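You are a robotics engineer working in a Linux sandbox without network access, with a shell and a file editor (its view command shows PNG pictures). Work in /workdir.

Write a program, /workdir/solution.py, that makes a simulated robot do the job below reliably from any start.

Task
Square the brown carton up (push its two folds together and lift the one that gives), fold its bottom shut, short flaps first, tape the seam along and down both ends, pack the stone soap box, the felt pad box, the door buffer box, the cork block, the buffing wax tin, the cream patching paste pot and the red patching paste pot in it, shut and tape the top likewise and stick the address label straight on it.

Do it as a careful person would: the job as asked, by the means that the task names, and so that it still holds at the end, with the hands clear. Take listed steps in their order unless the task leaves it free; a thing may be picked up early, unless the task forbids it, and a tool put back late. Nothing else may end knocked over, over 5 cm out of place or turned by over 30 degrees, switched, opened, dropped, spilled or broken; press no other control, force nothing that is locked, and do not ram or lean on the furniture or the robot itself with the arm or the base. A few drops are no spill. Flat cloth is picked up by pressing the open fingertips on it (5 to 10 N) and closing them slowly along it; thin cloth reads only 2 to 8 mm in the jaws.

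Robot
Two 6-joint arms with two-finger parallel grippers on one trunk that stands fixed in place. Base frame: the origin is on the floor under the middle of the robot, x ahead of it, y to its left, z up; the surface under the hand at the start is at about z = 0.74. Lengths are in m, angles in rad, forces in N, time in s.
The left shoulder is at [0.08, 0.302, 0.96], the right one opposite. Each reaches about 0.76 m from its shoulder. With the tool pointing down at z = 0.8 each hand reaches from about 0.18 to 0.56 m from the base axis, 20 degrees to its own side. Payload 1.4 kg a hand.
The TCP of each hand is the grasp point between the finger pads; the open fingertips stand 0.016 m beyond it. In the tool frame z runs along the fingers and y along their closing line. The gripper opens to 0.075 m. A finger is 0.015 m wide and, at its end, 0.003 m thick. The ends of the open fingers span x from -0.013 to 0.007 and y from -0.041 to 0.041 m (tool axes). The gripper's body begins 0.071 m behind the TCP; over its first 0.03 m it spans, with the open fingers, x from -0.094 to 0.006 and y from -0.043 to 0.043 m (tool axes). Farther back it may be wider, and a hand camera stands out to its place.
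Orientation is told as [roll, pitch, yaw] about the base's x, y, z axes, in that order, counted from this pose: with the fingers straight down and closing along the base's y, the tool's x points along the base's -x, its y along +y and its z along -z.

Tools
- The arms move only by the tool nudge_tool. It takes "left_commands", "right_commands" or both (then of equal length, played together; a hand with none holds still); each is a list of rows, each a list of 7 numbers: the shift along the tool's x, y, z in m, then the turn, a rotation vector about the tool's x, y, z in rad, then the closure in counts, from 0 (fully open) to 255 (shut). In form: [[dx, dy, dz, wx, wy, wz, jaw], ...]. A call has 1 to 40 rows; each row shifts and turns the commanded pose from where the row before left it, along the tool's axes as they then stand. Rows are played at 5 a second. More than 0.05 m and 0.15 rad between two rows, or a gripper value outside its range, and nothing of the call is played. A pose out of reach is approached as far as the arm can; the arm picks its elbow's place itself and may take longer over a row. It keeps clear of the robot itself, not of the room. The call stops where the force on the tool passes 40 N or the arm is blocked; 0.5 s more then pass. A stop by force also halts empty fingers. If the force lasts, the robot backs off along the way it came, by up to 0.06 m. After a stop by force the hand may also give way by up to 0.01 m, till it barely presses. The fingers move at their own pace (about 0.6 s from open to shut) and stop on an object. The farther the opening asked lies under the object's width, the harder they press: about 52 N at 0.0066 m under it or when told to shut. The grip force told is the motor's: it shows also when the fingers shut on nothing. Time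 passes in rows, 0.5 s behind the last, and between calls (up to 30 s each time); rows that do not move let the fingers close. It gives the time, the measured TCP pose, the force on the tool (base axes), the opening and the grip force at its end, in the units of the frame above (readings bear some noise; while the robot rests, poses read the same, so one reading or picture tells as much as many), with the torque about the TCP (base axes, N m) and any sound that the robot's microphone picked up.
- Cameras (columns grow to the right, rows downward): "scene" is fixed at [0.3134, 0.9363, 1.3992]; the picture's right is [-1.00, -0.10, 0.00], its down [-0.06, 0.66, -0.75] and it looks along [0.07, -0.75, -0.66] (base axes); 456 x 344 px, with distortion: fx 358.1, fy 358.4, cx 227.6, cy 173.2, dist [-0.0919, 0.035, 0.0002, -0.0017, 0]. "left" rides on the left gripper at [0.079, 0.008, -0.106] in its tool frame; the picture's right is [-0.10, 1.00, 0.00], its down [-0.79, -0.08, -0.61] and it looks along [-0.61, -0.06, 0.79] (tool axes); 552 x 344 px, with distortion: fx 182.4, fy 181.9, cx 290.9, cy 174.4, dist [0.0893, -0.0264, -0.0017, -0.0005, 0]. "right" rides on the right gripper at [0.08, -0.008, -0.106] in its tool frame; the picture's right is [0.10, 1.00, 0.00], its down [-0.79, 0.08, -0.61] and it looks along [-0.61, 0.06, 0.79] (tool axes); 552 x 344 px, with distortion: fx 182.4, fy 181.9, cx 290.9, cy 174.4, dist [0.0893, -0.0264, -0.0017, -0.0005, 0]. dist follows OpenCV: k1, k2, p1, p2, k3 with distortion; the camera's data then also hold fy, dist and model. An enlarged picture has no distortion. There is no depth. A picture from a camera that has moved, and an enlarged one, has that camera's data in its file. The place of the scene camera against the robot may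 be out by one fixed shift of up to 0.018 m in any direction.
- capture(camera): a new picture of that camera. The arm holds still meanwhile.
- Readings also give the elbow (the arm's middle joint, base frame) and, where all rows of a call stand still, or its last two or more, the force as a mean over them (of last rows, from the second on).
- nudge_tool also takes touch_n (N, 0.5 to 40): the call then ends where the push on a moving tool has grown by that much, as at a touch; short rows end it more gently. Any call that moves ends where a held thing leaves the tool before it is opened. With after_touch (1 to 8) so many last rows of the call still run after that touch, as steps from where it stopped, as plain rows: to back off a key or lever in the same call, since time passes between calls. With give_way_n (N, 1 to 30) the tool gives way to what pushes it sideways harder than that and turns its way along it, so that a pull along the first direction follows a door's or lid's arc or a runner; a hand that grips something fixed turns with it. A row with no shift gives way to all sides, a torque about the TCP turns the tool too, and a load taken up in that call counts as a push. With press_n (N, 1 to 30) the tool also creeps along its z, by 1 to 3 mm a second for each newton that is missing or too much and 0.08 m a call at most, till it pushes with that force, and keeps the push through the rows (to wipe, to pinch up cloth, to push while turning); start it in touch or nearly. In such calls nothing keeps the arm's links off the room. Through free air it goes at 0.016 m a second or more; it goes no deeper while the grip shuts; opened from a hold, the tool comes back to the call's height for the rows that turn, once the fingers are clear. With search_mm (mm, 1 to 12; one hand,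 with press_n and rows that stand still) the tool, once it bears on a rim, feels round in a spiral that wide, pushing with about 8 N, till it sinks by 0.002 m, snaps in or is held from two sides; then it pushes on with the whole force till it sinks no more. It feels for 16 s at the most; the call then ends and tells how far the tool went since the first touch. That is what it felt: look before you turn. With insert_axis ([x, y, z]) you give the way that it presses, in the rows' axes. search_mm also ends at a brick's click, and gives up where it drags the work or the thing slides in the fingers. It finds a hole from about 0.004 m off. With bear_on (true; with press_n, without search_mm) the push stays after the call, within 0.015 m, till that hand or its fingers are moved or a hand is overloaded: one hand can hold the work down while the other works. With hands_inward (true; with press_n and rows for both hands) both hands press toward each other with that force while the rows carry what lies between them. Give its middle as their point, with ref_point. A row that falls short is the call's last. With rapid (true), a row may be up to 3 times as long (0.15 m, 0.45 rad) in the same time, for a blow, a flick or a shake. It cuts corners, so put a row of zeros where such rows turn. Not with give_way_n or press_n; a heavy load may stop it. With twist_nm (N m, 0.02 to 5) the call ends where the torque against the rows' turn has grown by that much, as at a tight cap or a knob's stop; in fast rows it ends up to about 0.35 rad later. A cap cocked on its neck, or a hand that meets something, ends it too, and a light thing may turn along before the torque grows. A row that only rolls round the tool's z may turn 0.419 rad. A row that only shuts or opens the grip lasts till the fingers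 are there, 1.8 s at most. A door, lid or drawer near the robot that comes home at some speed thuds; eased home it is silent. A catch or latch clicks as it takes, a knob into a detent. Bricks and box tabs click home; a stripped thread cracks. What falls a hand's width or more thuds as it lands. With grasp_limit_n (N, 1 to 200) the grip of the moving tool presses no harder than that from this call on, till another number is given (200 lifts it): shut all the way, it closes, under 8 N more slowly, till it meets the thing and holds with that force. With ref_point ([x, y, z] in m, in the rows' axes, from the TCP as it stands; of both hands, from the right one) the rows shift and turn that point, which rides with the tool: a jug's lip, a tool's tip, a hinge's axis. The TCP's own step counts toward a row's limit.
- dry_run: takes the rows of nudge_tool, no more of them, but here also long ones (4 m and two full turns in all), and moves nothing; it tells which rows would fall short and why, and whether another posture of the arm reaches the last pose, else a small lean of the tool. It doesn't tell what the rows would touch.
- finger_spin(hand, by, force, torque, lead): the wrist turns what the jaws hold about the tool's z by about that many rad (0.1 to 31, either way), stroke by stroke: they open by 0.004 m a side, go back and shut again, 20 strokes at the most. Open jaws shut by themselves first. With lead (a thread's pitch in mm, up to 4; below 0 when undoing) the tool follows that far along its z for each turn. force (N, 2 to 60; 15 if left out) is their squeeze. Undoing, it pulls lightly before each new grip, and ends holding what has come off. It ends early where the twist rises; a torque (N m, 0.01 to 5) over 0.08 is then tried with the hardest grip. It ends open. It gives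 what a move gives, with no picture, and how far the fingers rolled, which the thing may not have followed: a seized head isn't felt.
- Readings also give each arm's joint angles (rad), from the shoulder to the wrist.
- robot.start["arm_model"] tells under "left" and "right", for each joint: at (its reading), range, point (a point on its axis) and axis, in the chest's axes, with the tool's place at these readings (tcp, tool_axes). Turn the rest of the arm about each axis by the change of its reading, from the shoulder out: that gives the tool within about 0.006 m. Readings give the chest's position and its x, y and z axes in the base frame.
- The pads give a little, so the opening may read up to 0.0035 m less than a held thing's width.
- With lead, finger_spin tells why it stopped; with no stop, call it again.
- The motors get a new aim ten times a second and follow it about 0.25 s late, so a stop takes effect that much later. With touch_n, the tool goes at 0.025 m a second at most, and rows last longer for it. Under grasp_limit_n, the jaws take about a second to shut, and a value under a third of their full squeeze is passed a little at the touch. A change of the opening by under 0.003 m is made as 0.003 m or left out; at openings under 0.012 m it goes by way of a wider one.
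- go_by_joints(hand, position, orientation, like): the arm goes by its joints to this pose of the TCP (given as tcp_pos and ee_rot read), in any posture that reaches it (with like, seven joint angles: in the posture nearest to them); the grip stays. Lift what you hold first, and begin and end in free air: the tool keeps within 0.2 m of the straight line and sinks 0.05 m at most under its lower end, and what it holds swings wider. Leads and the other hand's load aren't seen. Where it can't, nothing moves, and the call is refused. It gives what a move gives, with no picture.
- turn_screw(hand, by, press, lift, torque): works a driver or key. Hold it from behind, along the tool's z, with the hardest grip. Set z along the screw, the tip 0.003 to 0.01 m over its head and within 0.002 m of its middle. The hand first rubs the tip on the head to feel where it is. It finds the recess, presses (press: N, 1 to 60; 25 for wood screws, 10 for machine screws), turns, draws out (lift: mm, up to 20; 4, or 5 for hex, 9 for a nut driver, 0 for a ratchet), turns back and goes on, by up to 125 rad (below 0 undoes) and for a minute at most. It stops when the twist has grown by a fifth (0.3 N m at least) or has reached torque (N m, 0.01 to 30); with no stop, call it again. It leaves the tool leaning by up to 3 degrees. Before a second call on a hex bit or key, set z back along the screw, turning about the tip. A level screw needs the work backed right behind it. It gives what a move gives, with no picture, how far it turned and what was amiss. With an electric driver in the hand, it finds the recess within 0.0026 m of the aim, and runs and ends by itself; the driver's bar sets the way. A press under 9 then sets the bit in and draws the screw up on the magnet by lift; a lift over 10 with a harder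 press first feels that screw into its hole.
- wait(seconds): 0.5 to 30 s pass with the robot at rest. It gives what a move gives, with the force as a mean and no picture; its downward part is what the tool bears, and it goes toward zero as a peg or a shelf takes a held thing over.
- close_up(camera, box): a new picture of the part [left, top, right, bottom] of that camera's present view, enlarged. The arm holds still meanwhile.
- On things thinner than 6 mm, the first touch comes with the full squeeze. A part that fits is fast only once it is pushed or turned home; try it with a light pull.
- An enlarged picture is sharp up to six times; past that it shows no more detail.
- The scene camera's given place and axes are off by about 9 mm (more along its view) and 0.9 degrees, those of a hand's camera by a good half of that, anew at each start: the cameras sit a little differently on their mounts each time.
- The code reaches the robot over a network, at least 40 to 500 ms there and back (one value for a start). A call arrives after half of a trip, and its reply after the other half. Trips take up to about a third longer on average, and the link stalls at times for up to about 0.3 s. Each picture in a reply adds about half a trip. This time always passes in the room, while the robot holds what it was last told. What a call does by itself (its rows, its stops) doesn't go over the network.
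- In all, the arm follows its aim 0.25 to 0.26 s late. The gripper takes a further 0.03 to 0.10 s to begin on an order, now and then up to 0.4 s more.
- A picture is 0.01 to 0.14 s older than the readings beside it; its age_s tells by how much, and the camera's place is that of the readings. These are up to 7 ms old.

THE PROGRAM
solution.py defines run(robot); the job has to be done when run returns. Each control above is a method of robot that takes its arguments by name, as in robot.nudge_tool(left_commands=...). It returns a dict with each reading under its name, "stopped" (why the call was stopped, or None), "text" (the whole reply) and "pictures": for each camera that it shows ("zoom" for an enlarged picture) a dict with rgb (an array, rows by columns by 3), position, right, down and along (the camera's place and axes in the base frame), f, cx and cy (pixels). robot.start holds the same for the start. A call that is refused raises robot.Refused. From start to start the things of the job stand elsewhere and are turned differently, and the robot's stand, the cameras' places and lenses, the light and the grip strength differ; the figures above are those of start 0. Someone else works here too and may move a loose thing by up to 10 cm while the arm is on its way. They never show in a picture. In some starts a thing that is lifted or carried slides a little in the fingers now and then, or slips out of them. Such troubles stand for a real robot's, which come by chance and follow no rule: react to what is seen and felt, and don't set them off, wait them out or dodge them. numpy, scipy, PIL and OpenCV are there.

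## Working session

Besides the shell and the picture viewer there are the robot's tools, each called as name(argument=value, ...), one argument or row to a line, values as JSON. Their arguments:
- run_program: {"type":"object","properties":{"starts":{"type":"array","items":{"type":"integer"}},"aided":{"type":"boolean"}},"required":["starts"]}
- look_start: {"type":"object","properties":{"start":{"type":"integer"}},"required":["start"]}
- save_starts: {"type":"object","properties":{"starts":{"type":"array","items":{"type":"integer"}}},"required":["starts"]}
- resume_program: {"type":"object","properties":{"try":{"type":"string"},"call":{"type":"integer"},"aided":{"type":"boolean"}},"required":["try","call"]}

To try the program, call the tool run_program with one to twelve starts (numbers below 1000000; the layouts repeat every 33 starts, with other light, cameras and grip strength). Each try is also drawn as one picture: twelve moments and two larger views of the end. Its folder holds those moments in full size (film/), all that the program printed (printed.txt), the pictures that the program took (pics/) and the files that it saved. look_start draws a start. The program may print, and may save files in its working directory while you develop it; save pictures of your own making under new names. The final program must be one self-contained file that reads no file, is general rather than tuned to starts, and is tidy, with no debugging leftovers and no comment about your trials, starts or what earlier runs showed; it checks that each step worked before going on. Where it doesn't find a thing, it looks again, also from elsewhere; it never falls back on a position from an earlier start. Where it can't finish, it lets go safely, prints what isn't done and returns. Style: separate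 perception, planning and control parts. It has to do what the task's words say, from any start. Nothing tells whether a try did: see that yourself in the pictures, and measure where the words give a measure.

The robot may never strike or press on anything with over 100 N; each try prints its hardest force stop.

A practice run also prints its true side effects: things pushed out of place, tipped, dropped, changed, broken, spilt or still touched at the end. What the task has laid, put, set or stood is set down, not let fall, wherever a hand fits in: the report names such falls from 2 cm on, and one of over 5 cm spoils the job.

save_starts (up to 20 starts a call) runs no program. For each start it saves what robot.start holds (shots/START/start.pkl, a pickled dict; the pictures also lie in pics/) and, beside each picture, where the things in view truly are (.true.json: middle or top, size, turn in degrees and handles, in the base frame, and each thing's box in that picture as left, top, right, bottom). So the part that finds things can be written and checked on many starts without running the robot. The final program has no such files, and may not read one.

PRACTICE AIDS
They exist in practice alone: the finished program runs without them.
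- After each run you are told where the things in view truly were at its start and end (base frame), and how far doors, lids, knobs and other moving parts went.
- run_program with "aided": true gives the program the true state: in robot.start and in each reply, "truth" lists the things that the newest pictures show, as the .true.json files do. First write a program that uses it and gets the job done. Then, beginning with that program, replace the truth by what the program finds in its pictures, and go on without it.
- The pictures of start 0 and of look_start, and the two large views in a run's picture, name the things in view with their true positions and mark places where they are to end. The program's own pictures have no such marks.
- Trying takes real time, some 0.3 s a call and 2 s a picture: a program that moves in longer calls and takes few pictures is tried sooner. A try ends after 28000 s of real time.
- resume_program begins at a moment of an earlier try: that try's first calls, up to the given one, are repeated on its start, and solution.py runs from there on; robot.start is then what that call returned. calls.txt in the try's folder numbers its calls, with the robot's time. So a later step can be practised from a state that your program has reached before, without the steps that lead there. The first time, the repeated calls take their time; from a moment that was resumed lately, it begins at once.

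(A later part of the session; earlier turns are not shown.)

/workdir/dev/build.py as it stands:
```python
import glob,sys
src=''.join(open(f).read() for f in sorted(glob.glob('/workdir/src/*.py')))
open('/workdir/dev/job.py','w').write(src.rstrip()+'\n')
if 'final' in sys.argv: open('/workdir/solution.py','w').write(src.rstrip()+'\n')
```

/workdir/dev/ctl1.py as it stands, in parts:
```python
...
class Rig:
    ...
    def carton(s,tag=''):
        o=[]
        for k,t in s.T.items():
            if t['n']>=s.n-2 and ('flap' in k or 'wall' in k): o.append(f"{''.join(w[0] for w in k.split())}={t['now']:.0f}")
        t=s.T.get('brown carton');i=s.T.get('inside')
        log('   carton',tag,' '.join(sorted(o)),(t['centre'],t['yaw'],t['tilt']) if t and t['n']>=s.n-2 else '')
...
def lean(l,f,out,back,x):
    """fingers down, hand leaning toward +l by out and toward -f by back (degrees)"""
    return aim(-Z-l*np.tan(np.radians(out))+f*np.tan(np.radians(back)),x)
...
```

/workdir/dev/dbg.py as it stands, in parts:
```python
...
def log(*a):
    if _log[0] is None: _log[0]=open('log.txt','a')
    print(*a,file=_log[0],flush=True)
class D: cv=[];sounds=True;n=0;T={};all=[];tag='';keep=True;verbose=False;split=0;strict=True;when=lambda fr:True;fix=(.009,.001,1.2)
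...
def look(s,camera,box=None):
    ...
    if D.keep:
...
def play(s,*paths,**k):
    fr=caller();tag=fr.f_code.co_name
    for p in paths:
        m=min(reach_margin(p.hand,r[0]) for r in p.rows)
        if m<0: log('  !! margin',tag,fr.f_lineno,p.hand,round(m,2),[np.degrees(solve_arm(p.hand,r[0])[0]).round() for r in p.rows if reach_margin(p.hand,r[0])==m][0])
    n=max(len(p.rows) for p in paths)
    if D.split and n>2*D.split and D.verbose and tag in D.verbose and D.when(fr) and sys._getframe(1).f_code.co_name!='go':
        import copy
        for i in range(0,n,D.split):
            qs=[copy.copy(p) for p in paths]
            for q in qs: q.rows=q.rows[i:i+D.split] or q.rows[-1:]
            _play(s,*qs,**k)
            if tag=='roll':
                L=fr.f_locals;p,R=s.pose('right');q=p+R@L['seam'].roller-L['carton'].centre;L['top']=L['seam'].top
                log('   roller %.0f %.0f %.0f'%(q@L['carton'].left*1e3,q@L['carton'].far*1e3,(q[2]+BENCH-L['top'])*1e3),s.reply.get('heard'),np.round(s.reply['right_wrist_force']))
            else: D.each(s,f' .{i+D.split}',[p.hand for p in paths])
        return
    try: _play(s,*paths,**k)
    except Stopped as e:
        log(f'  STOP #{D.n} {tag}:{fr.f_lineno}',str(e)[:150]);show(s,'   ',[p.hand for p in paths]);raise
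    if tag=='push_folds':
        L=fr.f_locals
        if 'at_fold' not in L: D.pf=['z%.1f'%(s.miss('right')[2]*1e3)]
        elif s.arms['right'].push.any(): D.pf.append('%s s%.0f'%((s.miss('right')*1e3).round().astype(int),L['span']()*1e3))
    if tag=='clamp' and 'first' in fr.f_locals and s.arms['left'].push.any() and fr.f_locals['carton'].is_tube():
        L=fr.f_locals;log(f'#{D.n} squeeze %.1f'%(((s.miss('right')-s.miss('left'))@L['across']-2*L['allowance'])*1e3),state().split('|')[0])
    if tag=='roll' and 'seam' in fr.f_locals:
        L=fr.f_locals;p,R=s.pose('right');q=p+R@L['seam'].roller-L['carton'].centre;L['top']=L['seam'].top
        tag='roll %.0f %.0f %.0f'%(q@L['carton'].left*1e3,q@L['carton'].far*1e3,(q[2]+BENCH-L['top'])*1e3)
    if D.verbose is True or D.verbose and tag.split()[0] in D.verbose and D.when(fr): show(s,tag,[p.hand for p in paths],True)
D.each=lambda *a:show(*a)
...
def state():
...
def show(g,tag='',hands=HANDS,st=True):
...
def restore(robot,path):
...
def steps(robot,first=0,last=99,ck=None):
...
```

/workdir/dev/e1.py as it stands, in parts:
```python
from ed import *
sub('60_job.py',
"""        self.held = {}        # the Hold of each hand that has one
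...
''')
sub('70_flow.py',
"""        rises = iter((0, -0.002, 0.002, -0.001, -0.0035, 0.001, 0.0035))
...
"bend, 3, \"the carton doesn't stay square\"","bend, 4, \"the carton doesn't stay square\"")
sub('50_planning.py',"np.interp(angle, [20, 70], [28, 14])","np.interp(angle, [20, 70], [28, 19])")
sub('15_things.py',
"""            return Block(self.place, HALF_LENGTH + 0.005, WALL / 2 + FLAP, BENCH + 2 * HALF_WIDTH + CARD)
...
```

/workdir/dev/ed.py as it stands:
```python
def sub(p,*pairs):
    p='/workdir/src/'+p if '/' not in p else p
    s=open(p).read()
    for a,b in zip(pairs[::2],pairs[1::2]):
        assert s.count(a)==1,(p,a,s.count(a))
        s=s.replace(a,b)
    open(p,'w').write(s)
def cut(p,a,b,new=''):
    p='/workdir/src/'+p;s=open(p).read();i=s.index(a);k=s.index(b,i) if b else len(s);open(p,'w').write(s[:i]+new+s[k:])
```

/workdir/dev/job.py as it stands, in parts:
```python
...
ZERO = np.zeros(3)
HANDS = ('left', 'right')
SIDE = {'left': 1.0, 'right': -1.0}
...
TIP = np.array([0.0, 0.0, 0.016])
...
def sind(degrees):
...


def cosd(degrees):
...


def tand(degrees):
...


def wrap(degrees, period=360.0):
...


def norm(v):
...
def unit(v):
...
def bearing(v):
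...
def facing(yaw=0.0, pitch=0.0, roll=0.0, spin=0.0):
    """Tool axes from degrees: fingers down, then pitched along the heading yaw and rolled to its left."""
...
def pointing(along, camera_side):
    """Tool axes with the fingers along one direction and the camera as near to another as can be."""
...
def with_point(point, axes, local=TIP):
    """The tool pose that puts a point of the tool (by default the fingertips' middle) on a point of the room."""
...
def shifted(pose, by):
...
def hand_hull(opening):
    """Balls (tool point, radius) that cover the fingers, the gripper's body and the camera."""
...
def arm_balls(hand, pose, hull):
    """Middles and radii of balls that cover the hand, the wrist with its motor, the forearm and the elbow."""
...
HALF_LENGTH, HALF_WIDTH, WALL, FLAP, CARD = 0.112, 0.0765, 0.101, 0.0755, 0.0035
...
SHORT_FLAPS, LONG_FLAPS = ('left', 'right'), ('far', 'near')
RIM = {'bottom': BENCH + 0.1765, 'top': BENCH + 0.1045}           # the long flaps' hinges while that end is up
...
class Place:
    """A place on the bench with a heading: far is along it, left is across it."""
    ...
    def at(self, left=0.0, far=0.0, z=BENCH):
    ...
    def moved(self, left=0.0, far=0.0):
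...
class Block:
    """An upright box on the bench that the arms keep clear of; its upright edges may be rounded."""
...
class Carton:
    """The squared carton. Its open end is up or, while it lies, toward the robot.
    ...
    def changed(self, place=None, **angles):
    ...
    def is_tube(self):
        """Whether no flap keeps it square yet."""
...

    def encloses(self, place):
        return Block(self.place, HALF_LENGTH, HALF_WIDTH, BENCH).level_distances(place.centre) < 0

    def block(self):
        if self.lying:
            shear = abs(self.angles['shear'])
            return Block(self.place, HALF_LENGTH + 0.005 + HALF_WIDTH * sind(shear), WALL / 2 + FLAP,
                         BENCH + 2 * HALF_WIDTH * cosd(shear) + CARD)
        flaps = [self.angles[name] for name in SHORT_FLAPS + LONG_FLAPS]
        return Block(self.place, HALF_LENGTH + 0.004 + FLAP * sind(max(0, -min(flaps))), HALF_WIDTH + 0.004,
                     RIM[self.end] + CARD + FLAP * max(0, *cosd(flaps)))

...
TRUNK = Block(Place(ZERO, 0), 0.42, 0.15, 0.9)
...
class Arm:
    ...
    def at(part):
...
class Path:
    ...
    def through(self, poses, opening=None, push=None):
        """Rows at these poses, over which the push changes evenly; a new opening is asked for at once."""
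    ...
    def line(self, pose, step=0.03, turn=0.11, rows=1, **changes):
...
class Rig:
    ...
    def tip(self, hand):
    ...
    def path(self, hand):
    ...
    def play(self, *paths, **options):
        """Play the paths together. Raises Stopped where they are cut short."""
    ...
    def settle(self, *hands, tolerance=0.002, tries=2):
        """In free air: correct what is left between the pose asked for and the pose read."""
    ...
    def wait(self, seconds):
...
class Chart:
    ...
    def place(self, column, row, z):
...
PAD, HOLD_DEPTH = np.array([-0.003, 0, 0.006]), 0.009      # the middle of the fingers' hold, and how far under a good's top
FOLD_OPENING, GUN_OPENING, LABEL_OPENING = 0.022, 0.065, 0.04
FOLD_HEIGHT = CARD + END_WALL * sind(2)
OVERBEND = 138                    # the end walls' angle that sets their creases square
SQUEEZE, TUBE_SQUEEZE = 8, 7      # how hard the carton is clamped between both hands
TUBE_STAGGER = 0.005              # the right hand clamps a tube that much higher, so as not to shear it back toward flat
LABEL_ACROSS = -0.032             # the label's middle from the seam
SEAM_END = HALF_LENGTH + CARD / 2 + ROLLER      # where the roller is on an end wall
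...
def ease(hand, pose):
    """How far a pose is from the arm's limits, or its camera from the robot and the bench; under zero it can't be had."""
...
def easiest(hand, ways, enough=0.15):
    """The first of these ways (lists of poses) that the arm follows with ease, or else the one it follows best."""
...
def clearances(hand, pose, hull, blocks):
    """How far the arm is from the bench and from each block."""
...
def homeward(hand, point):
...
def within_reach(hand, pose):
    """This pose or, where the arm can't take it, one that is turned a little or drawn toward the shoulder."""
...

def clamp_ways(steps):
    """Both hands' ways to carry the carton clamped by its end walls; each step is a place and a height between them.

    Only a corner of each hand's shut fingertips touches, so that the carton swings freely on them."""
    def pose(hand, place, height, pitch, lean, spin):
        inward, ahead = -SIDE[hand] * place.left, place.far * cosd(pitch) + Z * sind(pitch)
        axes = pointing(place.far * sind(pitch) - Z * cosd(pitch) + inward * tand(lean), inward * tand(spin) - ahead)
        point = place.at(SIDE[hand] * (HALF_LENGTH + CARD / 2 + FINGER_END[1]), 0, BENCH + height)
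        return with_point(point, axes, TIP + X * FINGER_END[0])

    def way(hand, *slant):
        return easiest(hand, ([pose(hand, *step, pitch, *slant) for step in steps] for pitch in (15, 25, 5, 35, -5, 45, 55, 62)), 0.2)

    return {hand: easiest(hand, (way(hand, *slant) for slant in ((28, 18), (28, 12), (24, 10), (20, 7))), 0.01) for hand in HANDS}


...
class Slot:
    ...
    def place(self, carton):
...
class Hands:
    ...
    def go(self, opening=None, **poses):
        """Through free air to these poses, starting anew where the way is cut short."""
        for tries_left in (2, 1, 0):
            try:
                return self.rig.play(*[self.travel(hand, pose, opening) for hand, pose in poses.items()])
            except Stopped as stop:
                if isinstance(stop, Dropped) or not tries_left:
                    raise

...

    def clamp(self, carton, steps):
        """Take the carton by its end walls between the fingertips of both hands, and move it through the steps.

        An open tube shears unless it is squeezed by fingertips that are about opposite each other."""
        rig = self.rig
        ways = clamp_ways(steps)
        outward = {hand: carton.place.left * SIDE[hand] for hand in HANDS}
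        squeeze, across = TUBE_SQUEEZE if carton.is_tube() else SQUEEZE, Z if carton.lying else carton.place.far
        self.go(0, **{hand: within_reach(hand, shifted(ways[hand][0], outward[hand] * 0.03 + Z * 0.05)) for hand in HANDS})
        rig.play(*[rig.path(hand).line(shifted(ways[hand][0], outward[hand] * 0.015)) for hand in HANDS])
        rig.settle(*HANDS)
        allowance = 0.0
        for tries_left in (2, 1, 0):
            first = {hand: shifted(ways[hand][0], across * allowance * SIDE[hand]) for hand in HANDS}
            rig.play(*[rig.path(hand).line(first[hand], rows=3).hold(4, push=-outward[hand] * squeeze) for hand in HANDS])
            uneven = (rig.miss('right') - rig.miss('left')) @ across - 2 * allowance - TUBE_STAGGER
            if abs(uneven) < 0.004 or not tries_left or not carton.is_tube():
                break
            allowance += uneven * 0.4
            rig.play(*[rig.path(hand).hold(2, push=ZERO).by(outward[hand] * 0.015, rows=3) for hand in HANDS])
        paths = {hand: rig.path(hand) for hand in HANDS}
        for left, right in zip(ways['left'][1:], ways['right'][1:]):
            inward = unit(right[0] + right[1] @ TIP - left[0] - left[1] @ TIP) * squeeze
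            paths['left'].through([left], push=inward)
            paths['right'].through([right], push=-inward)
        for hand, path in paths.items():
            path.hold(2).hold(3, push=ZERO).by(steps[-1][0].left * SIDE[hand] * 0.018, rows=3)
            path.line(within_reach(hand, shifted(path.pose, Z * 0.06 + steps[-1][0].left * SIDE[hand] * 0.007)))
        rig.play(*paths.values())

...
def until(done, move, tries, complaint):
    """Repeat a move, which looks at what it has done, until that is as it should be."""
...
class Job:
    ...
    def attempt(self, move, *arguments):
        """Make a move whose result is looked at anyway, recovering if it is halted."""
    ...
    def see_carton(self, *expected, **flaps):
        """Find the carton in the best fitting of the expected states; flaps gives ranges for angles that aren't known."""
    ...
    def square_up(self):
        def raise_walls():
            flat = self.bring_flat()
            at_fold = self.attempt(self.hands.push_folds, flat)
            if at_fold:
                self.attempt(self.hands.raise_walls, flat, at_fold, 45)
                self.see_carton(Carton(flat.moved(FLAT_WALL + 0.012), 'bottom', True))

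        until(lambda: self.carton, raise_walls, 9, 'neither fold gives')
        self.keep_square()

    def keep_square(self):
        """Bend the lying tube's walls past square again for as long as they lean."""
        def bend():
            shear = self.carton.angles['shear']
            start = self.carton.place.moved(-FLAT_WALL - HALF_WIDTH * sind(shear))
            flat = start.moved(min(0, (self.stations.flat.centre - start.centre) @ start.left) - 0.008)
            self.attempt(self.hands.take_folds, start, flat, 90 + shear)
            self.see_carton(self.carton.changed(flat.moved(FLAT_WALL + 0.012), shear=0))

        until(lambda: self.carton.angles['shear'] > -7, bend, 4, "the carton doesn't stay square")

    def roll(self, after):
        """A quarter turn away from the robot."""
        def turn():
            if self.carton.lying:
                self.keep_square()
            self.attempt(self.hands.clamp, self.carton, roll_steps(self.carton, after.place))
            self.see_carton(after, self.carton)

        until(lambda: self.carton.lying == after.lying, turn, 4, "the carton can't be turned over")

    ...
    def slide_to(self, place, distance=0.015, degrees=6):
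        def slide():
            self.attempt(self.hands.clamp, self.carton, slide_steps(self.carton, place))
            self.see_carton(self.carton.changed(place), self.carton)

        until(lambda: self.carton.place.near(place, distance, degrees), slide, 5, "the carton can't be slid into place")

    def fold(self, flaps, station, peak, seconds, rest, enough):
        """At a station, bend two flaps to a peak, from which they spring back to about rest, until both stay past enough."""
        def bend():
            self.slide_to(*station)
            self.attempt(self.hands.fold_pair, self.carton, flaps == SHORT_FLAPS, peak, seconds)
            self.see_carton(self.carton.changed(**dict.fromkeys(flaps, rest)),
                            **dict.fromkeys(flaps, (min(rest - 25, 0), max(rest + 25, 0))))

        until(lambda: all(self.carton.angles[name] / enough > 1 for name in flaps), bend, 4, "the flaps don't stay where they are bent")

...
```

View /workdir/tmp/m.png

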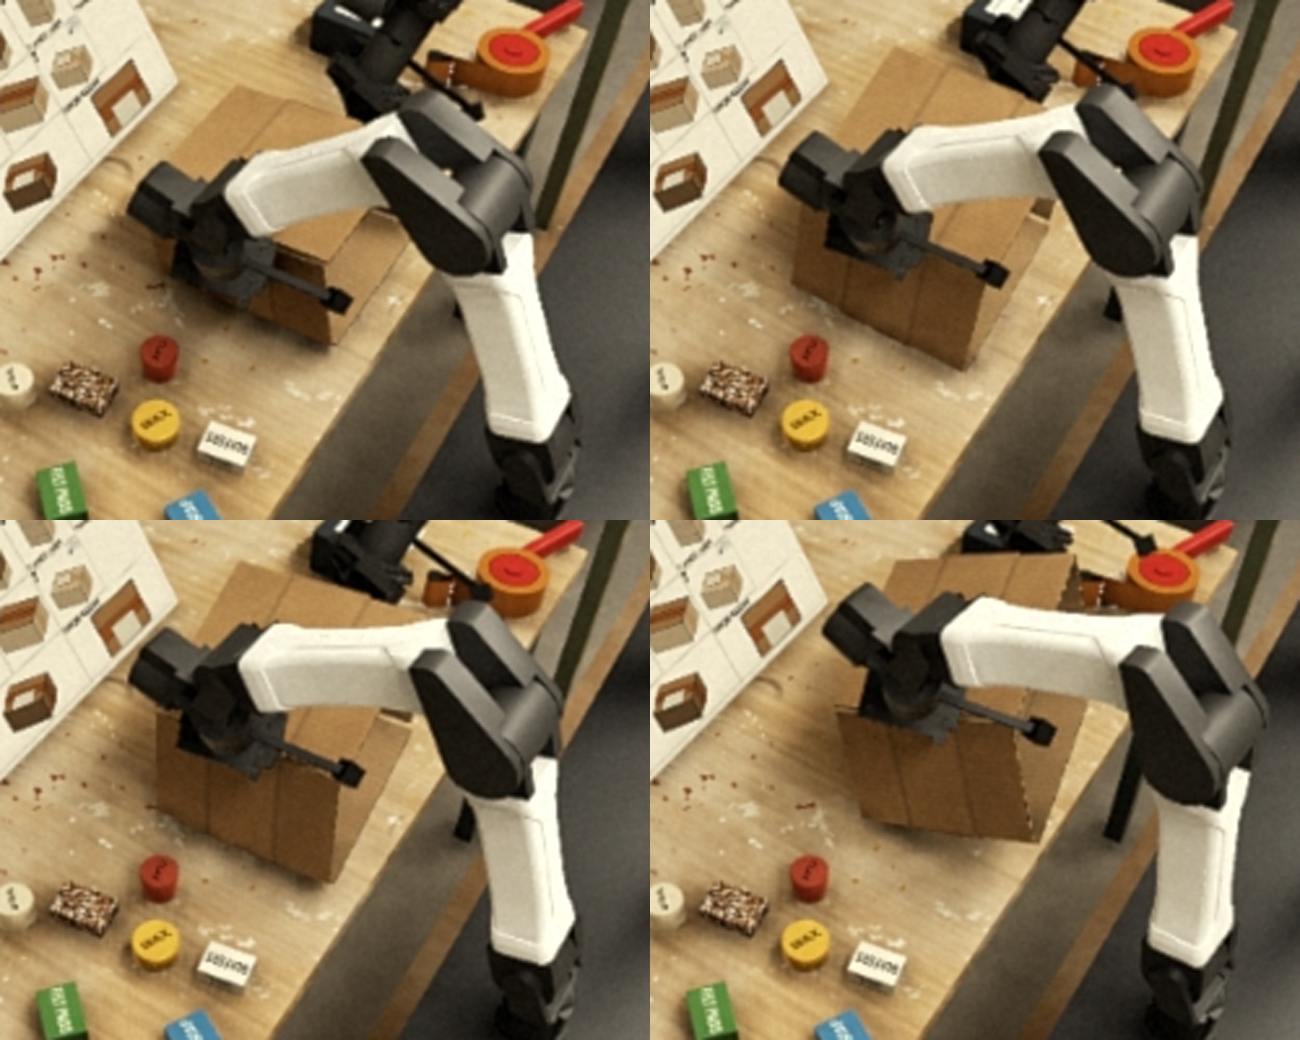

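```bash
cd /workdir; cat > solution.py <<'EOF'
import sys; sys.path.insert(0,'/workdir/dev')
from dbg import *
def run(robot):
    j=steps(robot,2,2,'121_start122/ck_01.pkl')
    D.keep=False
    fails=0
    for sq,st in ((11,0),(11,0.003),(14,0),(11,-0.002),(8,0),(5,0),(7,0.005)):
        job.TUBE_SQUEEZE,job.TUBE_STAGGER=sq,st
        p=j.carton.place.moved(0,-0.039)
        up=list(np.arange(0.072,0.161,0.008))
        log('TRY',sq,st)
        D.verbose=['clamp'];D.split=6
        D.each=lambda s,tag,hs:log('   ',tag,'span %.0f'%(norm(s.tip('left')-s.tip('right'))*1e3),state()) if s.arms['left'].push.any() else None
        _l=log
        j.hands.clamp(j.carton,[(p,h) for h in up+up[::-1]])
        D.verbose=False
        j.see_carton(j.carton)
        if j.carton.angles['shear']<-7:
            fails+=1
            if fails>1: break
            j.keep_square()
EOF
sed -i "s/    if D.verbose is True or D.verbose and tag.split()\[0\] in D.verbose and D.when(fr): show/    if D.verbose is True or D.verbose and not D.split and tag.split()[0] in D.verbose and D.when(fr): show/" dev/dbg.py
```

```text
(no output)
```

resume_program(
  try="121_start122",
  call=102,
  aided=true,
)

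```text
start 122: the program ran to its end; ended at 452 s after 124 calls; force stops 0; side effects: none; picture: runs/126_start122/film.png
truly, at the start (base frame, m): stone soap box middle [0.344, 0.462, 0.754], turned -29.0 degrees; brown carton inside top [0.44, 0.155, 0.818], turned -90.0 degrees; felt pad box middle [0.49, 0.51, 0.756], turned 140.0 degrees; door buffer box middle [0.671, 0.221, 0.752], turned 13.0 degrees; cork block middle [0.662, 0.002, 0.753], turned 145.0 degrees; buffing wax tin middle [0.456, 0.381, 0.755], turned -111.0 degrees; patching paste pot middle [0.62, 0.431, 0.76], turned -41.0 degrees; patching paste pot middle [0.502, 0.306, 0.76], turned 99.0 degrees; address label middle [0.56, -0.365, 0.815], turned -90.0 degrees; brown carton back bottom flap middle [0.396, 0.005, 0.751], turned to 0.0 degrees (shut 90.0, open 0.0); brown carton left bottom flap middle [0.4, 0.19, 0.748], turned to 0.0 degrees (shut 90.0, open 0.0); brown carton front bottom flap middle [0.396, 0.155, 0.742], turned to 0.0 degrees (shut 90.0, open 0.0); brown carton back wall middle [0.485, 0.005, 0.751], turned to 178.0 degrees (shut 90.0, open 0.0); brown carton left wall middle [0.485, 0.19, 0.748], turned to 2.0 degrees (shut 90.0, open 0.0); brown carton back top flap middle [0.574, 0.005, 0.751], turned to 0.0 degrees (shut 90.0, open 0.0); brown carton left top flap middle [0.57, 0.19, 0.748], turned to 0.0 degrees (shut 90.0, open 0.0)
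truly, at the end (base frame, m): brown carton middle [0.476, 0.086, 0.742], turned -85.0 degrees; stone soap box middle [0.344, 0.462, 0.754], turned -29.0 degrees; brown carton inside top [0.432, 0.082, 0.818], turned -85.0 degrees; felt pad box middle [0.49, 0.51, 0.756], turned 140.0 degrees; door buffer box middle [0.374, 0.36, 0.752], turned 10.0 degrees; cork block middle [0.556, 0.384, 0.753], turned 99.0 degrees; buffing wax tin middle [0.456, 0.381, 0.755], turned -111.0 degrees; patching paste pot middle [0.62, 0.431, 0.76], turned -41.0 degrees; patching paste pot middle [0.502, 0.306, 0.76], turned 99.0 degrees; address label middle [0.56, -0.365, 0.815], turned -90.0 degrees; brown carton back bottom flap middle [0.387, 0.085, 0.896], turned to -0.9 degrees (shut 90.0, open 0.0); brown carton left bottom flap middle [0.381, 0.193, 0.819], turned to 1.4 degrees (shut 90.0, open 0.0); brown carton back wall middle [0.475, 0.093, 0.895], turned to 87.6 degrees (shut 90.0, open 0.0); brown carton left wall middle [0.466, 0.201, 0.819], turned to 92.4 degrees (shut 90.0, open 0.0); brown carton right bottom flap middle [0.401, -0.029, 0.819], turned to -0.0 degrees (shut 90.0, open 0.0); brown carton back top flap middle [0.564, 0.101, 0.895], turned to 0.1 degrees (shut 90.0, open 0.0)
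truly, parts that move: brown carton back bottom flap turns from 90 (shut) to 0 (open) degrees: 0 at the start, -1.6 to 0 on the way, -0.9 at the end; brown carton left bottom flap turns from 90 (shut) to 0 (open) degrees: 0 at the start, 0 to 5.2 on the way, 1.4 at the end; brown carton front bottom flap turns from 90 (shut) to 0 (open) degrees: 0 at the start, 0 to 0.1 on the way, 0 at the end; brown carton back wall turns from 90 (shut) to 0 (open) degrees: 178 at the start, 45 to 178 on the way, 87.6 at the end; brown carton left wall turns from 90 (shut) to 0 (open) degrees: 2 at the start, 2 to 135 on the way, 92.4 at the end; brown carton back top flap turns from 90 (shut) to 0 (open) degrees: 0 at the start, 0 to 0.1 on the way, 0.1 at the end; brown carton left top flap turns from 90 (shut) to 0 (open) degrees: 0 at the start, 0 to 0 on the way, -0 at the end; brown carton right bottom flap turns from 90 (shut) to 0 (open) degrees: -0 at the start, -0 to -0 on the way, -0 at the end
```

```bash
cd /workdir; cat runs/126_*/log.txt | cut -c1-150; grep -n "CKPT\|FAILED" runs/121_start108/log.txt
```

```text
#105 still flat 1.09/v0.81 (483,77,0.7) d3,0 z0
#110 still flat 1.11/v0.84 (463,-1,-0.1) d14,-0 z0
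#117 push_folds 0.0 True z-2.9 [ 1  0 -2] s350 [ 8 11 11] s319 W=50.9 |[466, 86, 743] y-90 t1
#125 t=251 see<raise_walls bottom lying (462,75,2.2) s2 0.76/e0.62/v0.91 err(-6,2,0.2) |[464, 69, 742] y-88 t0
CKPT 02 call 125 t 251.3
TRY 11 0
#130 squeeze 6.0 W=98.2 
#132 squeeze 2.4 
     .6 span 219 W=93.1 |[444, 70, 777] y-86 t16
     .12 span 219 W=93.1 |[416, 67, 814] y-87 t35
     .18 span 219 W=93.1 |[444, 70, 775] y-86 t16
     .24 span 219 W=93.2 |[464, 72, 744] y-85 t1
#141 t=282 see<run bottom lying (465,79,3.4)  0.73/e0.58/v0.90 err(-7,1,-0.0) |[466, 72, 742] y-87 t0
TRY 11 0.003
#146 squeeze 3.6 
     .6 span 219 W=94.5 |[443, 71, 778] y-85 t17
     .12 span 219 W=95.4 |[415, 64, 817] y-86 t36
     .18 span 176 W=128.8 |[461, 65, 808] y-95 t29
     .24 span 164 W=135.0 lbf=5 |[471, 65, 796] y-90 t30
#155 t=308 see<run bottom lying (477,85,1.6) s-4 0.74/e0.60/v0.89 err(10,1,-0.3) W=83.2 |[477, 95, 742] y-89 t0
TRY 14 0
#159 squeeze 2.6 W=81.7 
     .6 span 215 W=99.2 |[466, 74, 783] y-81 t7
     .12 span 216 W=98.8 |[467, 73, 823] y-81 t7
     .18 span 216 W=99.8 |[467, 73, 780] y-81 t7
     .24 span 215 W=100.1 |[475, 75, 745] y-80 t2
#168 t=334 see<run bottom lying (475,79,5.8) s2 0.72/e0.58/v0.91 err(-7,2,0.5) |[477, 73, 742] y-84 t0
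TRY 11 -0.002
#173 squeeze 4.0 
#175 squeeze 1.5 
     .6 span 219 |[456, 73, 775] y-85 t16
     .12 span 219 |[427, 70, 814] y-86 t36
     .18 span 196 W=119.5 lbf=5 |[464, 68, 808] y-91 t24
     .24 span 159 W=135.0 lbf=4 |[479, 70, 801] y-90 t33
#184 t=365 see<run bottom lying (482,90,2.3) s-6 0.74/e0.59/v0.89 err(5,0,1.1) W=84.3 |[482, 95, 742] y-87 t0
TRY 8 0
#189 squeeze 4.8 W=84.4 
#191 squeeze 1.3 W=84.4 
     .6 span 221 W=84.4 |[458, 95, 777] y-87 t16
     .12 span 222 W=84.4 |[428, 92, 817] y-88 t37
     .18 span 221 W=84.4 |[458, 94, 775] y-86 t15
     .24 span 221 W=84.8 |[478, 96, 743] y-86 t0
#200 t=396 see<run bottom lying (478,92,3.9) s-6 0.72/e0.57/v0.89 err(4,1,0.5) W=84.8 |[479, 96, 742] y-86 t0
TRY 5 0
#203 squeeze 7.4 W=85.1 
#205 squeeze 0.7 W=85.2 
     .6 span 223 W=85.2 |[454, 96, 777] y-86 t17
     .12 span 224 W=85.2 |[425, 92, 816] y-87 t36
     .18 span 223 W=85.2 |[455, 95, 775] y-86 t15
     .24 span 222 W=85.2 |[476, 98, 742] y-86 t0
#214 t=426 see<run bottom lying (476,95,4.1) s-6 0.75/e0.59/v0.89 err(2,1,0.3) W=85.0 |[477, 98, 742] y-86 t0
TRY 7 0.005
#217 squeeze 7.8 W=85.6 
     .6 span 221 |[453, 90, 777] y-86 t17
     .12 span 221 W=94.2 |[422, 84, 817] y-88 t37
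     .18 span 220 W=96.1 |[454, 85, 775] y-87 t16
     .24 span 220 W=97.5 |[475, 86, 743] y-84 t1
#226 t=452 see<run bottom lying (476,94,4.9)  0.72/e0.56/v0.90 err(-8,0,0.4) |[477, 86, 742] y-85 t0
3:CKPT 00 call 50 t 53.2
20:CKPT 01 call 125 t 199.1
25:CKPT 02 call 148 t 258.7
30:CKPT 03 call 162 t 289.9
31:FAILED 4 fold_shut Trouble("the carton can't be made out")  0.46/e0.26/v0.88 0.48/e0.31/v0.85 0.44/e0.24/v0.82 0.49/e0.31/v0.90 0.32/e0.24/v0.92 0.51/e0.38/v0.76
```

```bash
cd /workdir/dev; grep -n "def fit_carton" -A32 ../src/40_eyes.py; cat > /tmp/e.py <<'EOF'
from ed import *
sub('50_planning.py', """SQUEEZE, TUBE_SQUEEZE = 8, 7      # how hard the carton is clamped between both hands
TUBE_STAGGER = 0.005              # the right hand clamps a tube that much higher, so as not to shear it back toward flat
""", """SQUEEZE, TUBE_SQUEEZE = 8, 6      # how hard the carton is clamped between both hands
""",
"FOLD_OPENING, GUN_OPENING, LABEL_OPENING = 0.022, 0.065, 0.04", "FOLD_OPENING, CORNER_OPENING, GUN_OPENING, LABEL_OPENING = 0.022, 0.032, 0.065, 0.04",
'''def clamp_ways(steps):''', '''def corner_way(hand, carton, shears):
    """The hand's open fingertips astride a sharp corner of the standing tube, while its walls swing through these shears."""
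    outward = unit(carton.corner(shears[0])) * SIDE[hand]
    reaches = [norm(carton.corner(shear)) + CARD - CORNER_OPENING / 2 / tand(45 + shear / 2) for shear in shears]
    return easiest(hand, ([with_point(carton.place.at(z=RIM['bottom'] - 0.03) + outward * reach,
                                      facing(bearing(-outward) + turn, lean, 0, spin)) for reach in reaches]
                          for turn in (0, -15, 15, -30) for lean in (50, 60, 42) for spin in (0, 180)))


def clamp_ways(steps):''')
sub('15_things.py', '''    def encloses(self, place):''', '''    def corner(self, shear):
        """From the standing carton's middle to its near left corner, were it sheared that far."""
        return self.place.left * (HALF_LENGTH - HALF_WIDTH * sind(shear)) - self.place.far * HALF_WIDTH * cosd(shear)

    def encloses(self, place):''',
'''        if self.lying:
            shear = abs(self.angles['shear'])
            return''', '''        shear = abs(self.angles['shear'])
        if self.lying:
            return''',
'''        return Block(self.place, HALF_LENGTH + 0.004 + FLAP * sind(max(0, -min(flaps))), HALF_WIDTH + 0.004,
''', '''        beyond = FLAP * sind(max(0, -min(flaps))) + HALF_WIDTH * sind(shear) * self.is_tube()
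        return Block(self.place, HALF_LENGTH + 0.004 + beyond, HALF_WIDTH + 0.004,
''')
sub('60_job.py', '''    def clamp(self, carton, steps):''', '''    def push_corners(self, carton, peak):
        """Push a standing tube's two sharp corners together, and hold its walls that far past square to set the creases."""
        rig = self.rig
        ways = {hand: corner_way(hand, carton, np.linspace(carton.angles['shear'], peak, 12)) for hand in HANDS}
        outward = {hand: unit(carton.corner(carton.angles['shear'])) * SIDE[hand] for hand in HANDS}
        beside = {hand: shifted(ways[hand][0], outward[hand] * 0.035) for hand in HANDS}
        over = {hand: within_reach(hand, shifted(beside[hand], Z * 0.05)) for hand in HANDS}
        self.go(CORNER_OPENING, **over)
        rig.play(*[rig.path(hand).line(beside[hand]) for hand in HANDS])
        rig.settle(*HANDS)
        rig.play(*[rig.path(hand).line(ways[hand][0], rows=5).through(ways[hand][1:], push=-outward[hand] * 3) for hand in HANDS])
        rig.wait(8)
        rig.play(*[rig.path(hand).through(ways[hand][::-1], push=ZERO).line(beside[hand], rows=3).line(over[hand]) for hand in HANDS])

    def clamp(self, carton, steps):''',
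"        for tries_left in (2, 1, 0):\n            first =", "        for tries_left in (4, 3, 2, 1, 0):\n            first =",
" - 2 * allowance - TUBE_STAGGER", " - 2 * allowance",
"if abs(uneven) < 0.004 or not tries_left or not carton.is_tube():", "if -0.002 < uneven < 0.003 or not tries_left or not carton.is_tube():",
"An open tube shears unless it is squeezed by fingertips that are about opposite each other.", "An open tube shears unless it is squeezed lightly, by fingertips that are just opposite each other.")
sub('70_flow.py', '''        """Bend the lying tube's walls past square again for as long as they lean."""
        def bend():
''', '''        """Bend the tube's walls past square again for as long as they lean."""
        def bend_standing():
            peak = next(peaks)
            self.attempt(self.hands.push_corners, self.carton, peak)
            self.see_carton(self.carton.changed(shear=0))

        def bend_lying():
''', '''        until(lambda: self.carton.angles['shear'] > -7, bend, 4, "the carton doesn't stay square")
''', '''        peaks = iter((25, 35, 42, 42))
        until(lambda: not self.carton.is_tube() or self.carton.angles['shear'] > -7,
              bend_lying if self.carton.lying else bend_standing, 4, "the carton doesn't stay square")
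''', '''            peak = next(peaks)
            self.attempt(self.hands.push_corners, self.carton, peak)
''', '''            self.attempt(self.hands.push_corners, self.carton, next(peaks))
''', '''            if self.carton.lying:
                self.keep_square()
            self.attempt(self.hands.clamp, self.carton, roll_steps''', '''            self.keep_square()
            self.attempt(self.hands.clamp, self.carton, roll_steps''',
'''turn, 4, "the carton can't be turned over")''', '''turn, 6, "the carton can't be turned over")
        self.keep_square()''',
'''            self.see_carton(self.carton.changed(place), self.carton)
''', '''            self.see_carton(self.carton.changed(place), self.carton)
            self.keep_square()
''',
'''                            **dict.fromkeys(flaps, (min(rest - 25, 0), max(rest + 25, 0))))
''', '''                            **dict.fromkeys(flaps, (min(rest - 25, 0), max(rest + 25, 0))))
            self.keep_square()
''')
EOF
PYTHONPATH=.:$PYTHONPATH python3 /tmp/e.py && python3 build.py; cat > /tmp/t.py <<'EOF'
from job import *
for c in ((0.42,0),(0.45,0),(0.40,0.03),(0.46,-0.03),(0.43,0.05)):
  for yaw in (0,14,28):
    k=Carton(Place(c,yaw),'bottom',False,shear=-15);o=[]
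    for h in HANDS:
        w=corner_way(h,k,np.linspace(-15,40,12));out=unit(k.corner(-15))*SIDE[h]
        ax=w[0][1]
        o.append('%s ease %.2f/%.2f turn %.0f lean %.0f camz %.2f clr %.3f'%(h[0],min(ease(h,p) for p in w),ease(h,shifted(w[0],out*0.035)),wrap(bearing(ax[:,2])-bearing(-out)),np.degrees(np.arccos(-ax[2,2])),ax[2,0],clearances(h,shifted(w[0],out*.035),hand_hull(.032),[TRUNK]).min()))
    print(c,yaw,*o)
EOF
PYTHONPATH=.:$PYTHONPATH python3 /tmp/t.py
```

```text
384:def fit_carton(carton, sights, reach, swing, flaps):
385-    """The carton as these pictures show it, and how well it fits. flaps gives the range of those whose angle isn't known."""
386-    def placed(trials, reach, swing):
387-        fits = [(trial, fit(carton_shape(trial), sights, trial.place, reach, swing)) for trial in trials]
388-        trial, found = max(fits, key=lambda pair: pair[1].score)
389-        return trial.changed(found.place), found
390-
391-    def flap_score(name, angle):
392-        return Match(carton_shape(carton.changed(**{name: angle}), name), sights, carton.place).best(0, 0, 0.003).score
393-
394-    tube = carton.is_tube()
395-    least = -80 if carton.lying and reach > 0.1 else -32
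396-    carton, found = placed([carton.changed(shear=shear) for shear in (range(least, 17, 8) if tube else [0])], reach, swing)
397-    for _ in range(2):
398-        for name, (low, high) in flaps.items():
399-            carton = carton.changed(**{name: max(np.arange(low, high + 1, 2), key=lambda angle: flap_score(name, angle))})
400-        carton, found = placed([carton.changed(shear=carton.angles['shear'] + more) for more in ((0, -2, 2) if tube else [0])], 0.008, 3)
401-    return carton, found
402-
403-
404-def find_bench(sights):
405-    marks = (0.22, 0.45), (0.22, 0.25), (0.22, -0.35), (0.45, 0.65), (0.45, -0.65)
406-    place = fit(bench_shape(), [sight for mark in marks for sight in clearest(sights, at_height(mark, BENCH), 2)],
407-                Place((0.26, 0), 0), 0.13, 4).place
408-    return Bench(place.centre, place.yaw)
409-
410-
411-def find_board(sights):
412-    ahead = [sight for sight in sights if sight.view.axes[0, 2] > 0.55 and sight.view.position[2] > 0.98]
413-    found = fit(board_shape(), ahead, Place((0.72, 0.03), 0), 0.3, 20)
414-    return Board(found.place) if found.edges > 0.4 else None
415-
416-
(0.42, 0) 0 l ease 0.59/0.52 turn 0 lean 50 camz -0.77 clr 0.088 r ease 0.21/0.05 turn -15 lean 50 camz -0.77 clr 0.145
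(0.42, 0) 14 l ease 0.37/0.13 turn 0 lean 50 camz -0.77 clr 0.023 r ease 0.15/-0.20 turn -30 lean 50 camz -0.77 clr 0.145
(0.42, 0) 28 l ease 0.18/-0.10 turn -15 lean 50 camz -0.77 clr 0.000 r ease -0.36/-0.61 turn -30 lean 42 camz -0.67 clr 0.145
(0.45, 0) 0 l ease 0.70/0.62 turn 0 lean 50 camz -0.77 clr 0.118 r ease 0.59/0.44 turn -30 lean 50 camz -0.77 clr 0.145
(0.45, 0) 14 l ease 0.54/0.43 turn 0 lean 50 camz -0.77 clr 0.053 r ease -0.12/-0.28 turn -30 lean 42 camz 0.67 clr 0.141
(0.45, 0) 28 l ease 0.20/-0.08 turn 0 lean 50 camz -0.77 clr 0.002 r ease -0.64/-0.90 turn -30 lean 42 camz -0.67 clr 0.145
(0.4, 0.03) 0 l ease 0.51/0.46 turn 0 lean 50 camz -0.77 clr 0.068 r ease 0.37/0.22 turn -15 lean 50 camz -0.77 clr 0.145
(0.4, 0.03) 14 l ease 0.17/-0.06 turn 0 lean 50 camz -0.77 clr 0.004 r ease 0.33/0.14 turn -30 lean 50 camz -0.77 clr 0.145
(0.4, 0.03) 28 l ease 0.33/0.04 turn -30 lean 50 camz -0.77 clr 0.014 r ease -0.23/-0.47 turn -30 lean 42 camz -0.67 clr 0.145
(0.46, -0.03) 0 l ease 0.76/0.67 turn 0 lean 50 camz -0.77 clr 0.128 r ease 0.47/0.30 turn -30 lean 50 camz -0.77 clr 0.145
(0.46, -0.03) 14 l ease 0.63/0.51 turn 0 lean 50 camz -0.77 clr 0.063 r ease -0.16/-0.40 turn -30 lean 42 camz 0.67 clr 0.141
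(0.46, -0.03) 28 l ease 0.30/0.02 turn 0 lean 50 camz -0.77 clr 0.012 r ease -0.70/-0.97 turn -30 lean 42 camz -0.67 clr 0.145
(0.43, 0.05) 0 l ease 0.61/0.57 turn 0 lean 50 camz -0.77 clr 0.098 r ease 0.28/0.11 turn -15 lean 50 camz -0.77 clr 0.145
(0.43, 0.05) 14 l ease 0.43/0.23 turn 0 lean 50 camz -0.77 clr 0.033 r ease 0.16/-0.08 turn -30 lean 50 camz 0.77 clr 0.125
(0.43, 0.05) 28 l ease 0.16/0.02 turn 0 lean 42 camz -0.67 clr 0.012 r ease -0.55/-0.79 turn -30 lean 42 camz -0.67 clr 0.145
```

```bash
cd /workdir/dev; cat > /tmp/e.py <<'EOF'
from ed import *
cut('50_planning.py', 'def corner_way(', 'def clamp_ways(', '''def corner_way(hand, carton, shears):
    """The hand's open fingertips inside a blunt corner of the standing tube's flaps, while it swings through these shears."""
    outward = unit(carton.corner(shears[0])) * SIDE[hand]
    reaches = [norm(carton.corner(shear)) - 0.006 - 0.014 / tand(45 - shear / 2) for shear in shears]
    points = [carton.place.at(z=RIM['bottom'] + FLAP - 0.03) + outward * reach for reach in [reaches[0] - 0.025] + reaches]
    return easiest(hand, ([with_point(point, pointing(-Z - homeward(hand, points[0]) * tand(pitch), outward)) for point in points]
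                          for pitch in (5, 12, 20, 28)))


''')
sub('50_planning.py', "FOLD_OPENING, CORNER_OPENING, GUN_OPENING, LABEL_OPENING = 0.022, 0.032, 0.065, 0.04", "FOLD_OPENING, GUN_OPENING, LABEL_OPENING = 0.022, 0.065, 0.04")
sub('15_things.py', '''to its near left corner, were it sheared that far."""
        return self.place.left * (HALF_LENGTH - HALF_WIDTH * sind(shear)) - self.place.far * HALF_WIDTH * cosd(shear)''',
'''to its far left corner, were it sheared that far."""
        return self.place.left * (HALF_LENGTH + HALF_WIDTH * sind(shear)) + self.place.far * HALF_WIDTH * cosd(shear)''')
cut('60_job.py', '    def push_corners(', '    def clamp(', '''    def pull_corners(self, carton, peak):
        """Pull a standing tube's two blunt corners apart, and hold its walls that far past square to set the creases."""
        rig = self.rig
        ways = {hand: corner_way(hand, carton, np.linspace(carton.angles['shear'], peak, 12)) for hand in HANDS}
        over = {hand: within_reach(hand, shifted(ways[hand][0], Z * 0.05)) for hand in HANDS}
        pull = unit(carton.corner(carton.angles['shear'])) * 2.5
        self.go(FOLD_OPENING, **over)
        rig.settle(*HANDS)
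        rig.play(*[rig.path(hand).line(way[0], rows=4).line(way[1], rows=4).through(way[2:], push=pull * SIDE[hand])
                   for hand, way in ways.items()])
        rig.wait(8)
        rig.play(*[rig.path(hand).through(way[::-1], push=ZERO).line(over[hand], rows=3) for hand, way in ways.items()])

''')
sub('70_flow.py', 'self.hands.push_corners', 'self.hands.pull_corners')
EOF
PYTHONPATH=.:$PYTHONPATH python3 /tmp/e.py && python3 build.py; cat > /tmp/t.py <<'EOF'
from job import *
for c in ((0.42,0),(0.45,0),(0.40,0.03),(0.46,-0.03),(0.43,0.05)):
  for yaw in (0,14,28):
    k=Carton(Place(c,yaw),'bottom',False,shear=-15);o=[];P={}
    for h in HANDS:
        w=corner_way(h,k,np.linspace(-15,40,12));P[h]=w
        ax=w[0][1];ov=within_reach(h,shifted(w[0],Z*.05))
        o.append('%s ease %.2f/%.2f lean %.0f dz %.3f'%(h[0],min(ease(h,p) for p in w),ease(h,ov),np.degrees(np.arccos(-ax[2,2])),(ov[0]+ov[1]@TIP)[2]-RIM['bottom']-FLAP))
    (a,ra),(b,rb)=[arm_balls(h,P[h][0],hand_hull(.022)) for h in HANDS]
    print(c,yaw,*o,'gap %.3f'%(cdist(a,b)-ra[:,None]-rb).min())
EOF
PYTHONPATH=.:$PYTHONPATH python3 /tmp/t.py; sed -n 25,31p ../runs/121_start108/log.txt | cut -c1-200
```

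```text
(0.42, 0) 0 l ease 0.27/0.22 lean 12 dz 0.020 r ease 0.33/0.13 lean 12 dz 0.020 gap -0.033
(0.42, 0) 14 l ease 0.30/0.18 lean 12 dz 0.020 r ease 0.32/0.14 lean 12 dz 0.020 gap -0.039
(0.42, 0) 28 l ease 0.31/0.16 lean 12 dz 0.020 r ease 0.32/0.14 lean 12 dz 0.020 gap -0.044
(0.45, 0) 0 l ease 0.16/0.41 lean 12 dz 0.022 r ease 0.27/0.21 lean 12 dz 0.020 gap -0.032
(0.45, 0) 14 l ease 0.22/0.43 lean 12 dz 0.021 r ease 0.27/0.22 lean 12 dz 0.020 gap -0.038
(0.45, 0) 28 l ease 0.24/0.33 lean 12 dz 0.021 r ease 0.26/0.25 lean 12 dz 0.021 gap -0.043
(0.4, 0.03) 0 l ease 0.28/0.15 lean 12 dz 0.020 r ease 0.32/0.14 lean 12 dz 0.020 gap -0.032
(0.4, 0.03) 14 l ease 0.17/0.27 lean 5 dz 0.021 r ease 0.31/0.15 lean 12 dz 0.020 gap -0.031
(0.4, 0.03) 28 l ease 0.18/0.24 lean 5 dz 0.020 r ease 0.31/0.15 lean 12 dz 0.020 gap -0.038
(0.46, -0.03) 0 l ease 0.33/0.11 lean 20 dz 0.020 r ease 0.30/0.17 lean 12 dz 0.020 gap -0.038
(0.46, -0.03) 14 l ease 0.44/0.17 lean 20 dz 0.020 r ease 0.29/0.18 lean 12 dz 0.020 gap -0.035
(0.46, -0.03) 28 l ease 0.45/0.20 lean 20 dz 0.020 r ease 0.29/0.20 lean 12 dz 0.020 gap -0.029
(0.43, 0.05) 0 l ease 0.21/0.12 lean 12 dz 0.020 r ease 0.22/0.36 lean 12 dz 0.021 gap -0.030
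(0.43, 0.05) 14 l ease 0.35/0.13 lean 12 dz 0.020 r ease 0.22/0.38 lean 12 dz 0.021 gap -0.037
(0.43, 0.05) 28 l ease 0.35/0.14 lean 12 dz 0.020 r ease 0.21/0.44 lean 12 dz 0.021 gap -0.042
CKPT 02 call 148 t 258.7
#153 squeeze 5.1 
#155 squeeze 4.2 
#157 squeeze -5.9 
#162 t=290 see<turn bottom  (421,-4,16.8) s-14 0.86/e0.58/v0.83 0.41/e0.26/v0.89 err(18,4,0.1) W=76.7 |[346, -8, 866] y-73 t90
CKPT 03 call 162 t 289.9
FAILED 4 fold_shut Trouble("the carton can't be made out")  0.46/e0.26/v0.88 0.48/e0.31/v0.85 0.44/e0.24/v0.82 0.49/e0.31/v0.90 0.32/e0.24/v0.92 0.51/e0.38/v0.76
```

```bash
cd /workdir/dev; cat > /tmp/e.py <<'EOF'
from ed import *
sub('50_planning.py', "tand(pitch), outward)) for point in points]\n                          for pitch in (5, 12, 20, 28)))", "tand(pitch), end)) for point in points]\n                          for pitch in (5, 12, 20, 28)))",
"    outward = unit(carton.corner(shears[0])) * SIDE[hand]\n", "    outward, end = unit(carton.corner(shears[0])) * SIDE[hand], carton.place.left * SIDE[hand]\n", "reaches[0] - 0.025]", "reaches[0] - 0.018]")
EOF
PYTHONPATH=.:$PYTHONPATH python3 /tmp/e.py && python3 build.py; PYTHONPATH=.:$PYTHONPATH python3 /tmp/t.py
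```

```text
(0.42, 0) 0 l ease 0.44/0.22 lean 20 dz 0.020 r ease 0.19/0.22 lean 5 dz 0.020 gap -0.038
(0.42, 0) 14 l ease 0.20/0.48 lean 12 dz 0.021 r ease 0.20/0.21 lean 5 dz 0.020 gap -0.024
(0.42, 0) 28 l ease 0.24/0.28 lean 12 dz 0.021 r ease 0.20/0.22 lean 5 dz 0.020 gap -0.009
(0.45, 0) 0 l ease 0.27/0.19 lean 20 dz 0.020 r ease 0.34/0.12 lean 12 dz 0.020 gap -0.017
(0.45, 0) 14 l ease 0.41/0.14 lean 20 dz 0.020 r ease 0.35/0.13 lean 12 dz 0.020 gap -0.002
(0.45, 0) 28 l ease 0.44/0.19 lean 20 dz 0.020 r ease 0.36/0.14 lean 12 dz 0.020 gap 0.007
(0.4, 0.03) 0 l ease 0.26/0.21 lean 12 dz 0.020 r ease 0.17/0.24 lean 5 dz 0.021 gap -0.035
(0.4, 0.03) 14 l ease 0.30/0.17 lean 12 dz 0.020 r ease 0.19/0.23 lean 5 dz 0.020 gap -0.027
(0.4, 0.03) 28 l ease 0.33/0.13 lean 12 dz 0.020 r ease 0.19/0.23 lean 5 dz 0.020 gap -0.012
(0.46, -0.03) 0 l ease 0.43/0.21 lean 28 dz 0.020 r ease 0.16/0.27 lean 5 dz 0.021 gap -0.034
(0.46, -0.03) 14 l ease 0.21/0.40 lean 20 dz 0.021 r ease 0.17/0.26 lean 5 dz 0.021 gap -0.017
(0.46, -0.03) 28 l ease 0.32/0.26 lean 20 dz 0.021 r ease 0.17/0.28 lean 5 dz 0.021 gap -0.010
(0.43, 0.05) 0 l ease 0.19/0.36 lean 12 dz 0.021 r ease 0.29/0.18 lean 12 dz 0.020 gap -0.013
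(0.43, 0.05) 14 l ease 0.26/0.25 lean 12 dz 0.021 r ease 0.31/0.16 lean 12 dz 0.020 gap -0.007
(0.43, 0.05) 28 l ease 0.29/0.18 lean 12 dz 0.020 r ease 0.32/0.15 lean 12 dz 0.020 gap 0.003
```

```bash
cd /workdir/dev; cat > /tmp/e.py <<'EOF'
from ed import *
cut('50_planning.py', 'def corner_way(', 'def clamp_ways(', '''def corner_way(hand, carton, shears):
    """The hand's open fingers inside a blunt corner of the standing tube's flaps, while it swings through these shears."""
    outward, end = unit(carton.corner(shears[0])) * SIDE[hand], carton.place.left * SIDE[hand]
    reaches = [norm(carton.corner(shear)) - 0.004 - 0.014 / tand(45 - shear / 2) for shear in shears]
    points = [carton.place.at(z=RIM['bottom'] + FLAP) + outward * reach for reach in [reaches[0] - 0.018] + reaches]

    def way(pitch):
        axes = pointing(-Z - end * tand(18) + carton.place.far * tand(pitch), end)
        return [with_point(point, axes, TIP - Z * 0.028) for point in points]

    return easiest(hand, map(way, (0, 8, 16, 24)))


''')
EOF
PYTHONPATH=.:$PYTHONPATH python3 /tmp/e.py && python3 build.py; PYTHONPATH=.:$PYTHONPATH python3 /tmp/t.py; cat > /workdir/solution.py <<'EOF'
import sys; sys.path.insert(0,'/workdir/dev')
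from dbg import *
def run(robot):
    j=restore(robot,'121_start108/ck_03.pkl')
    D.verbose=['pull_corners'];D.split=6
    def each(s,tag,hs):
        s.look('scene');show(s,tag,hs)
    D.each=each
    j.keep_square()
    D.verbose=False
    j.fold(SHORT_FLAPS, (j.stations.fold, 0.03, 9), 151, 20, 90, 78)
EOF
```

```text
(0.42, 0) 0 l ease 0.17/0.60 lean 19 dz 0.025 r ease 0.32/0.13 lean 18 dz 0.023 gap 0.012
(0.42, 0) 14 l ease 0.35/0.13 lean 19 dz 0.024 r ease 0.21/0.21 lean 18 dz 0.024 gap 0.012
(0.42, 0) 28 l ease 0.31/0.20 lean 18 dz 0.024 r ease 0.29/0.16 lean 19 dz 0.024 gap 0.035
(0.45, 0) 0 l ease 0.21/0.17 lean 23 dz 0.025 r ease 0.26/0.20 lean 18 dz 0.024 gap 0.004
(0.45, 0) 14 l ease 0.23/0.55 lean 19 dz 0.025 r ease 0.35/0.13 lean 19 dz 0.024 gap 0.024
(0.45, 0) 28 l ease 0.21/0.57 lean 18 dz 0.025 r ease 0.22/0.25 lean 19 dz 0.024 gap 0.035
(0.4, 0.03) 0 l ease 0.28/0.14 lean 19 dz 0.024 r ease 0.34/0.12 lean 18 dz 0.023 gap 0.012
(0.4, 0.03) 14 l ease 0.22/0.22 lean 18 dz 0.024 r ease 0.23/0.20 lean 18 dz 0.024 gap 0.023
(0.4, 0.03) 28 l ease 0.37/0.15 lean 18 dz 0.023 r ease 0.32/0.14 lean 19 dz 0.024 gap 0.035
(0.46, -0.03) 0 l ease 0.31/0.14 lean 29 dz 0.025 r ease 0.25/0.19 lean 18 dz 0.024 gap -0.002
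(0.46, -0.03) 14 l ease 0.25/0.32 lean 23 dz 0.025 r ease 0.34/0.12 lean 19 dz 0.024 gap 0.015
(0.46, -0.03) 28 l ease 0.20/0.43 lean 19 dz 0.025 r ease 0.20/0.25 lean 19 dz 0.024 gap 0.024
(0.43, 0.05) 0 l ease 0.17/0.32 lean 19 dz 0.024 r ease 0.26/0.23 lean 18 dz 0.024 gap 0.012
(0.43, 0.05) 14 l ease 0.35/0.15 lean 19 dz 0.024 r ease 0.36/0.13 lean 19 dz 0.024 gap 0.024
(0.43, 0.05) 28 l ease 0.31/0.16 lean 18 dz 0.024 r ease 0.24/0.26 lean 19 dz 0.024 gap 0.035
```

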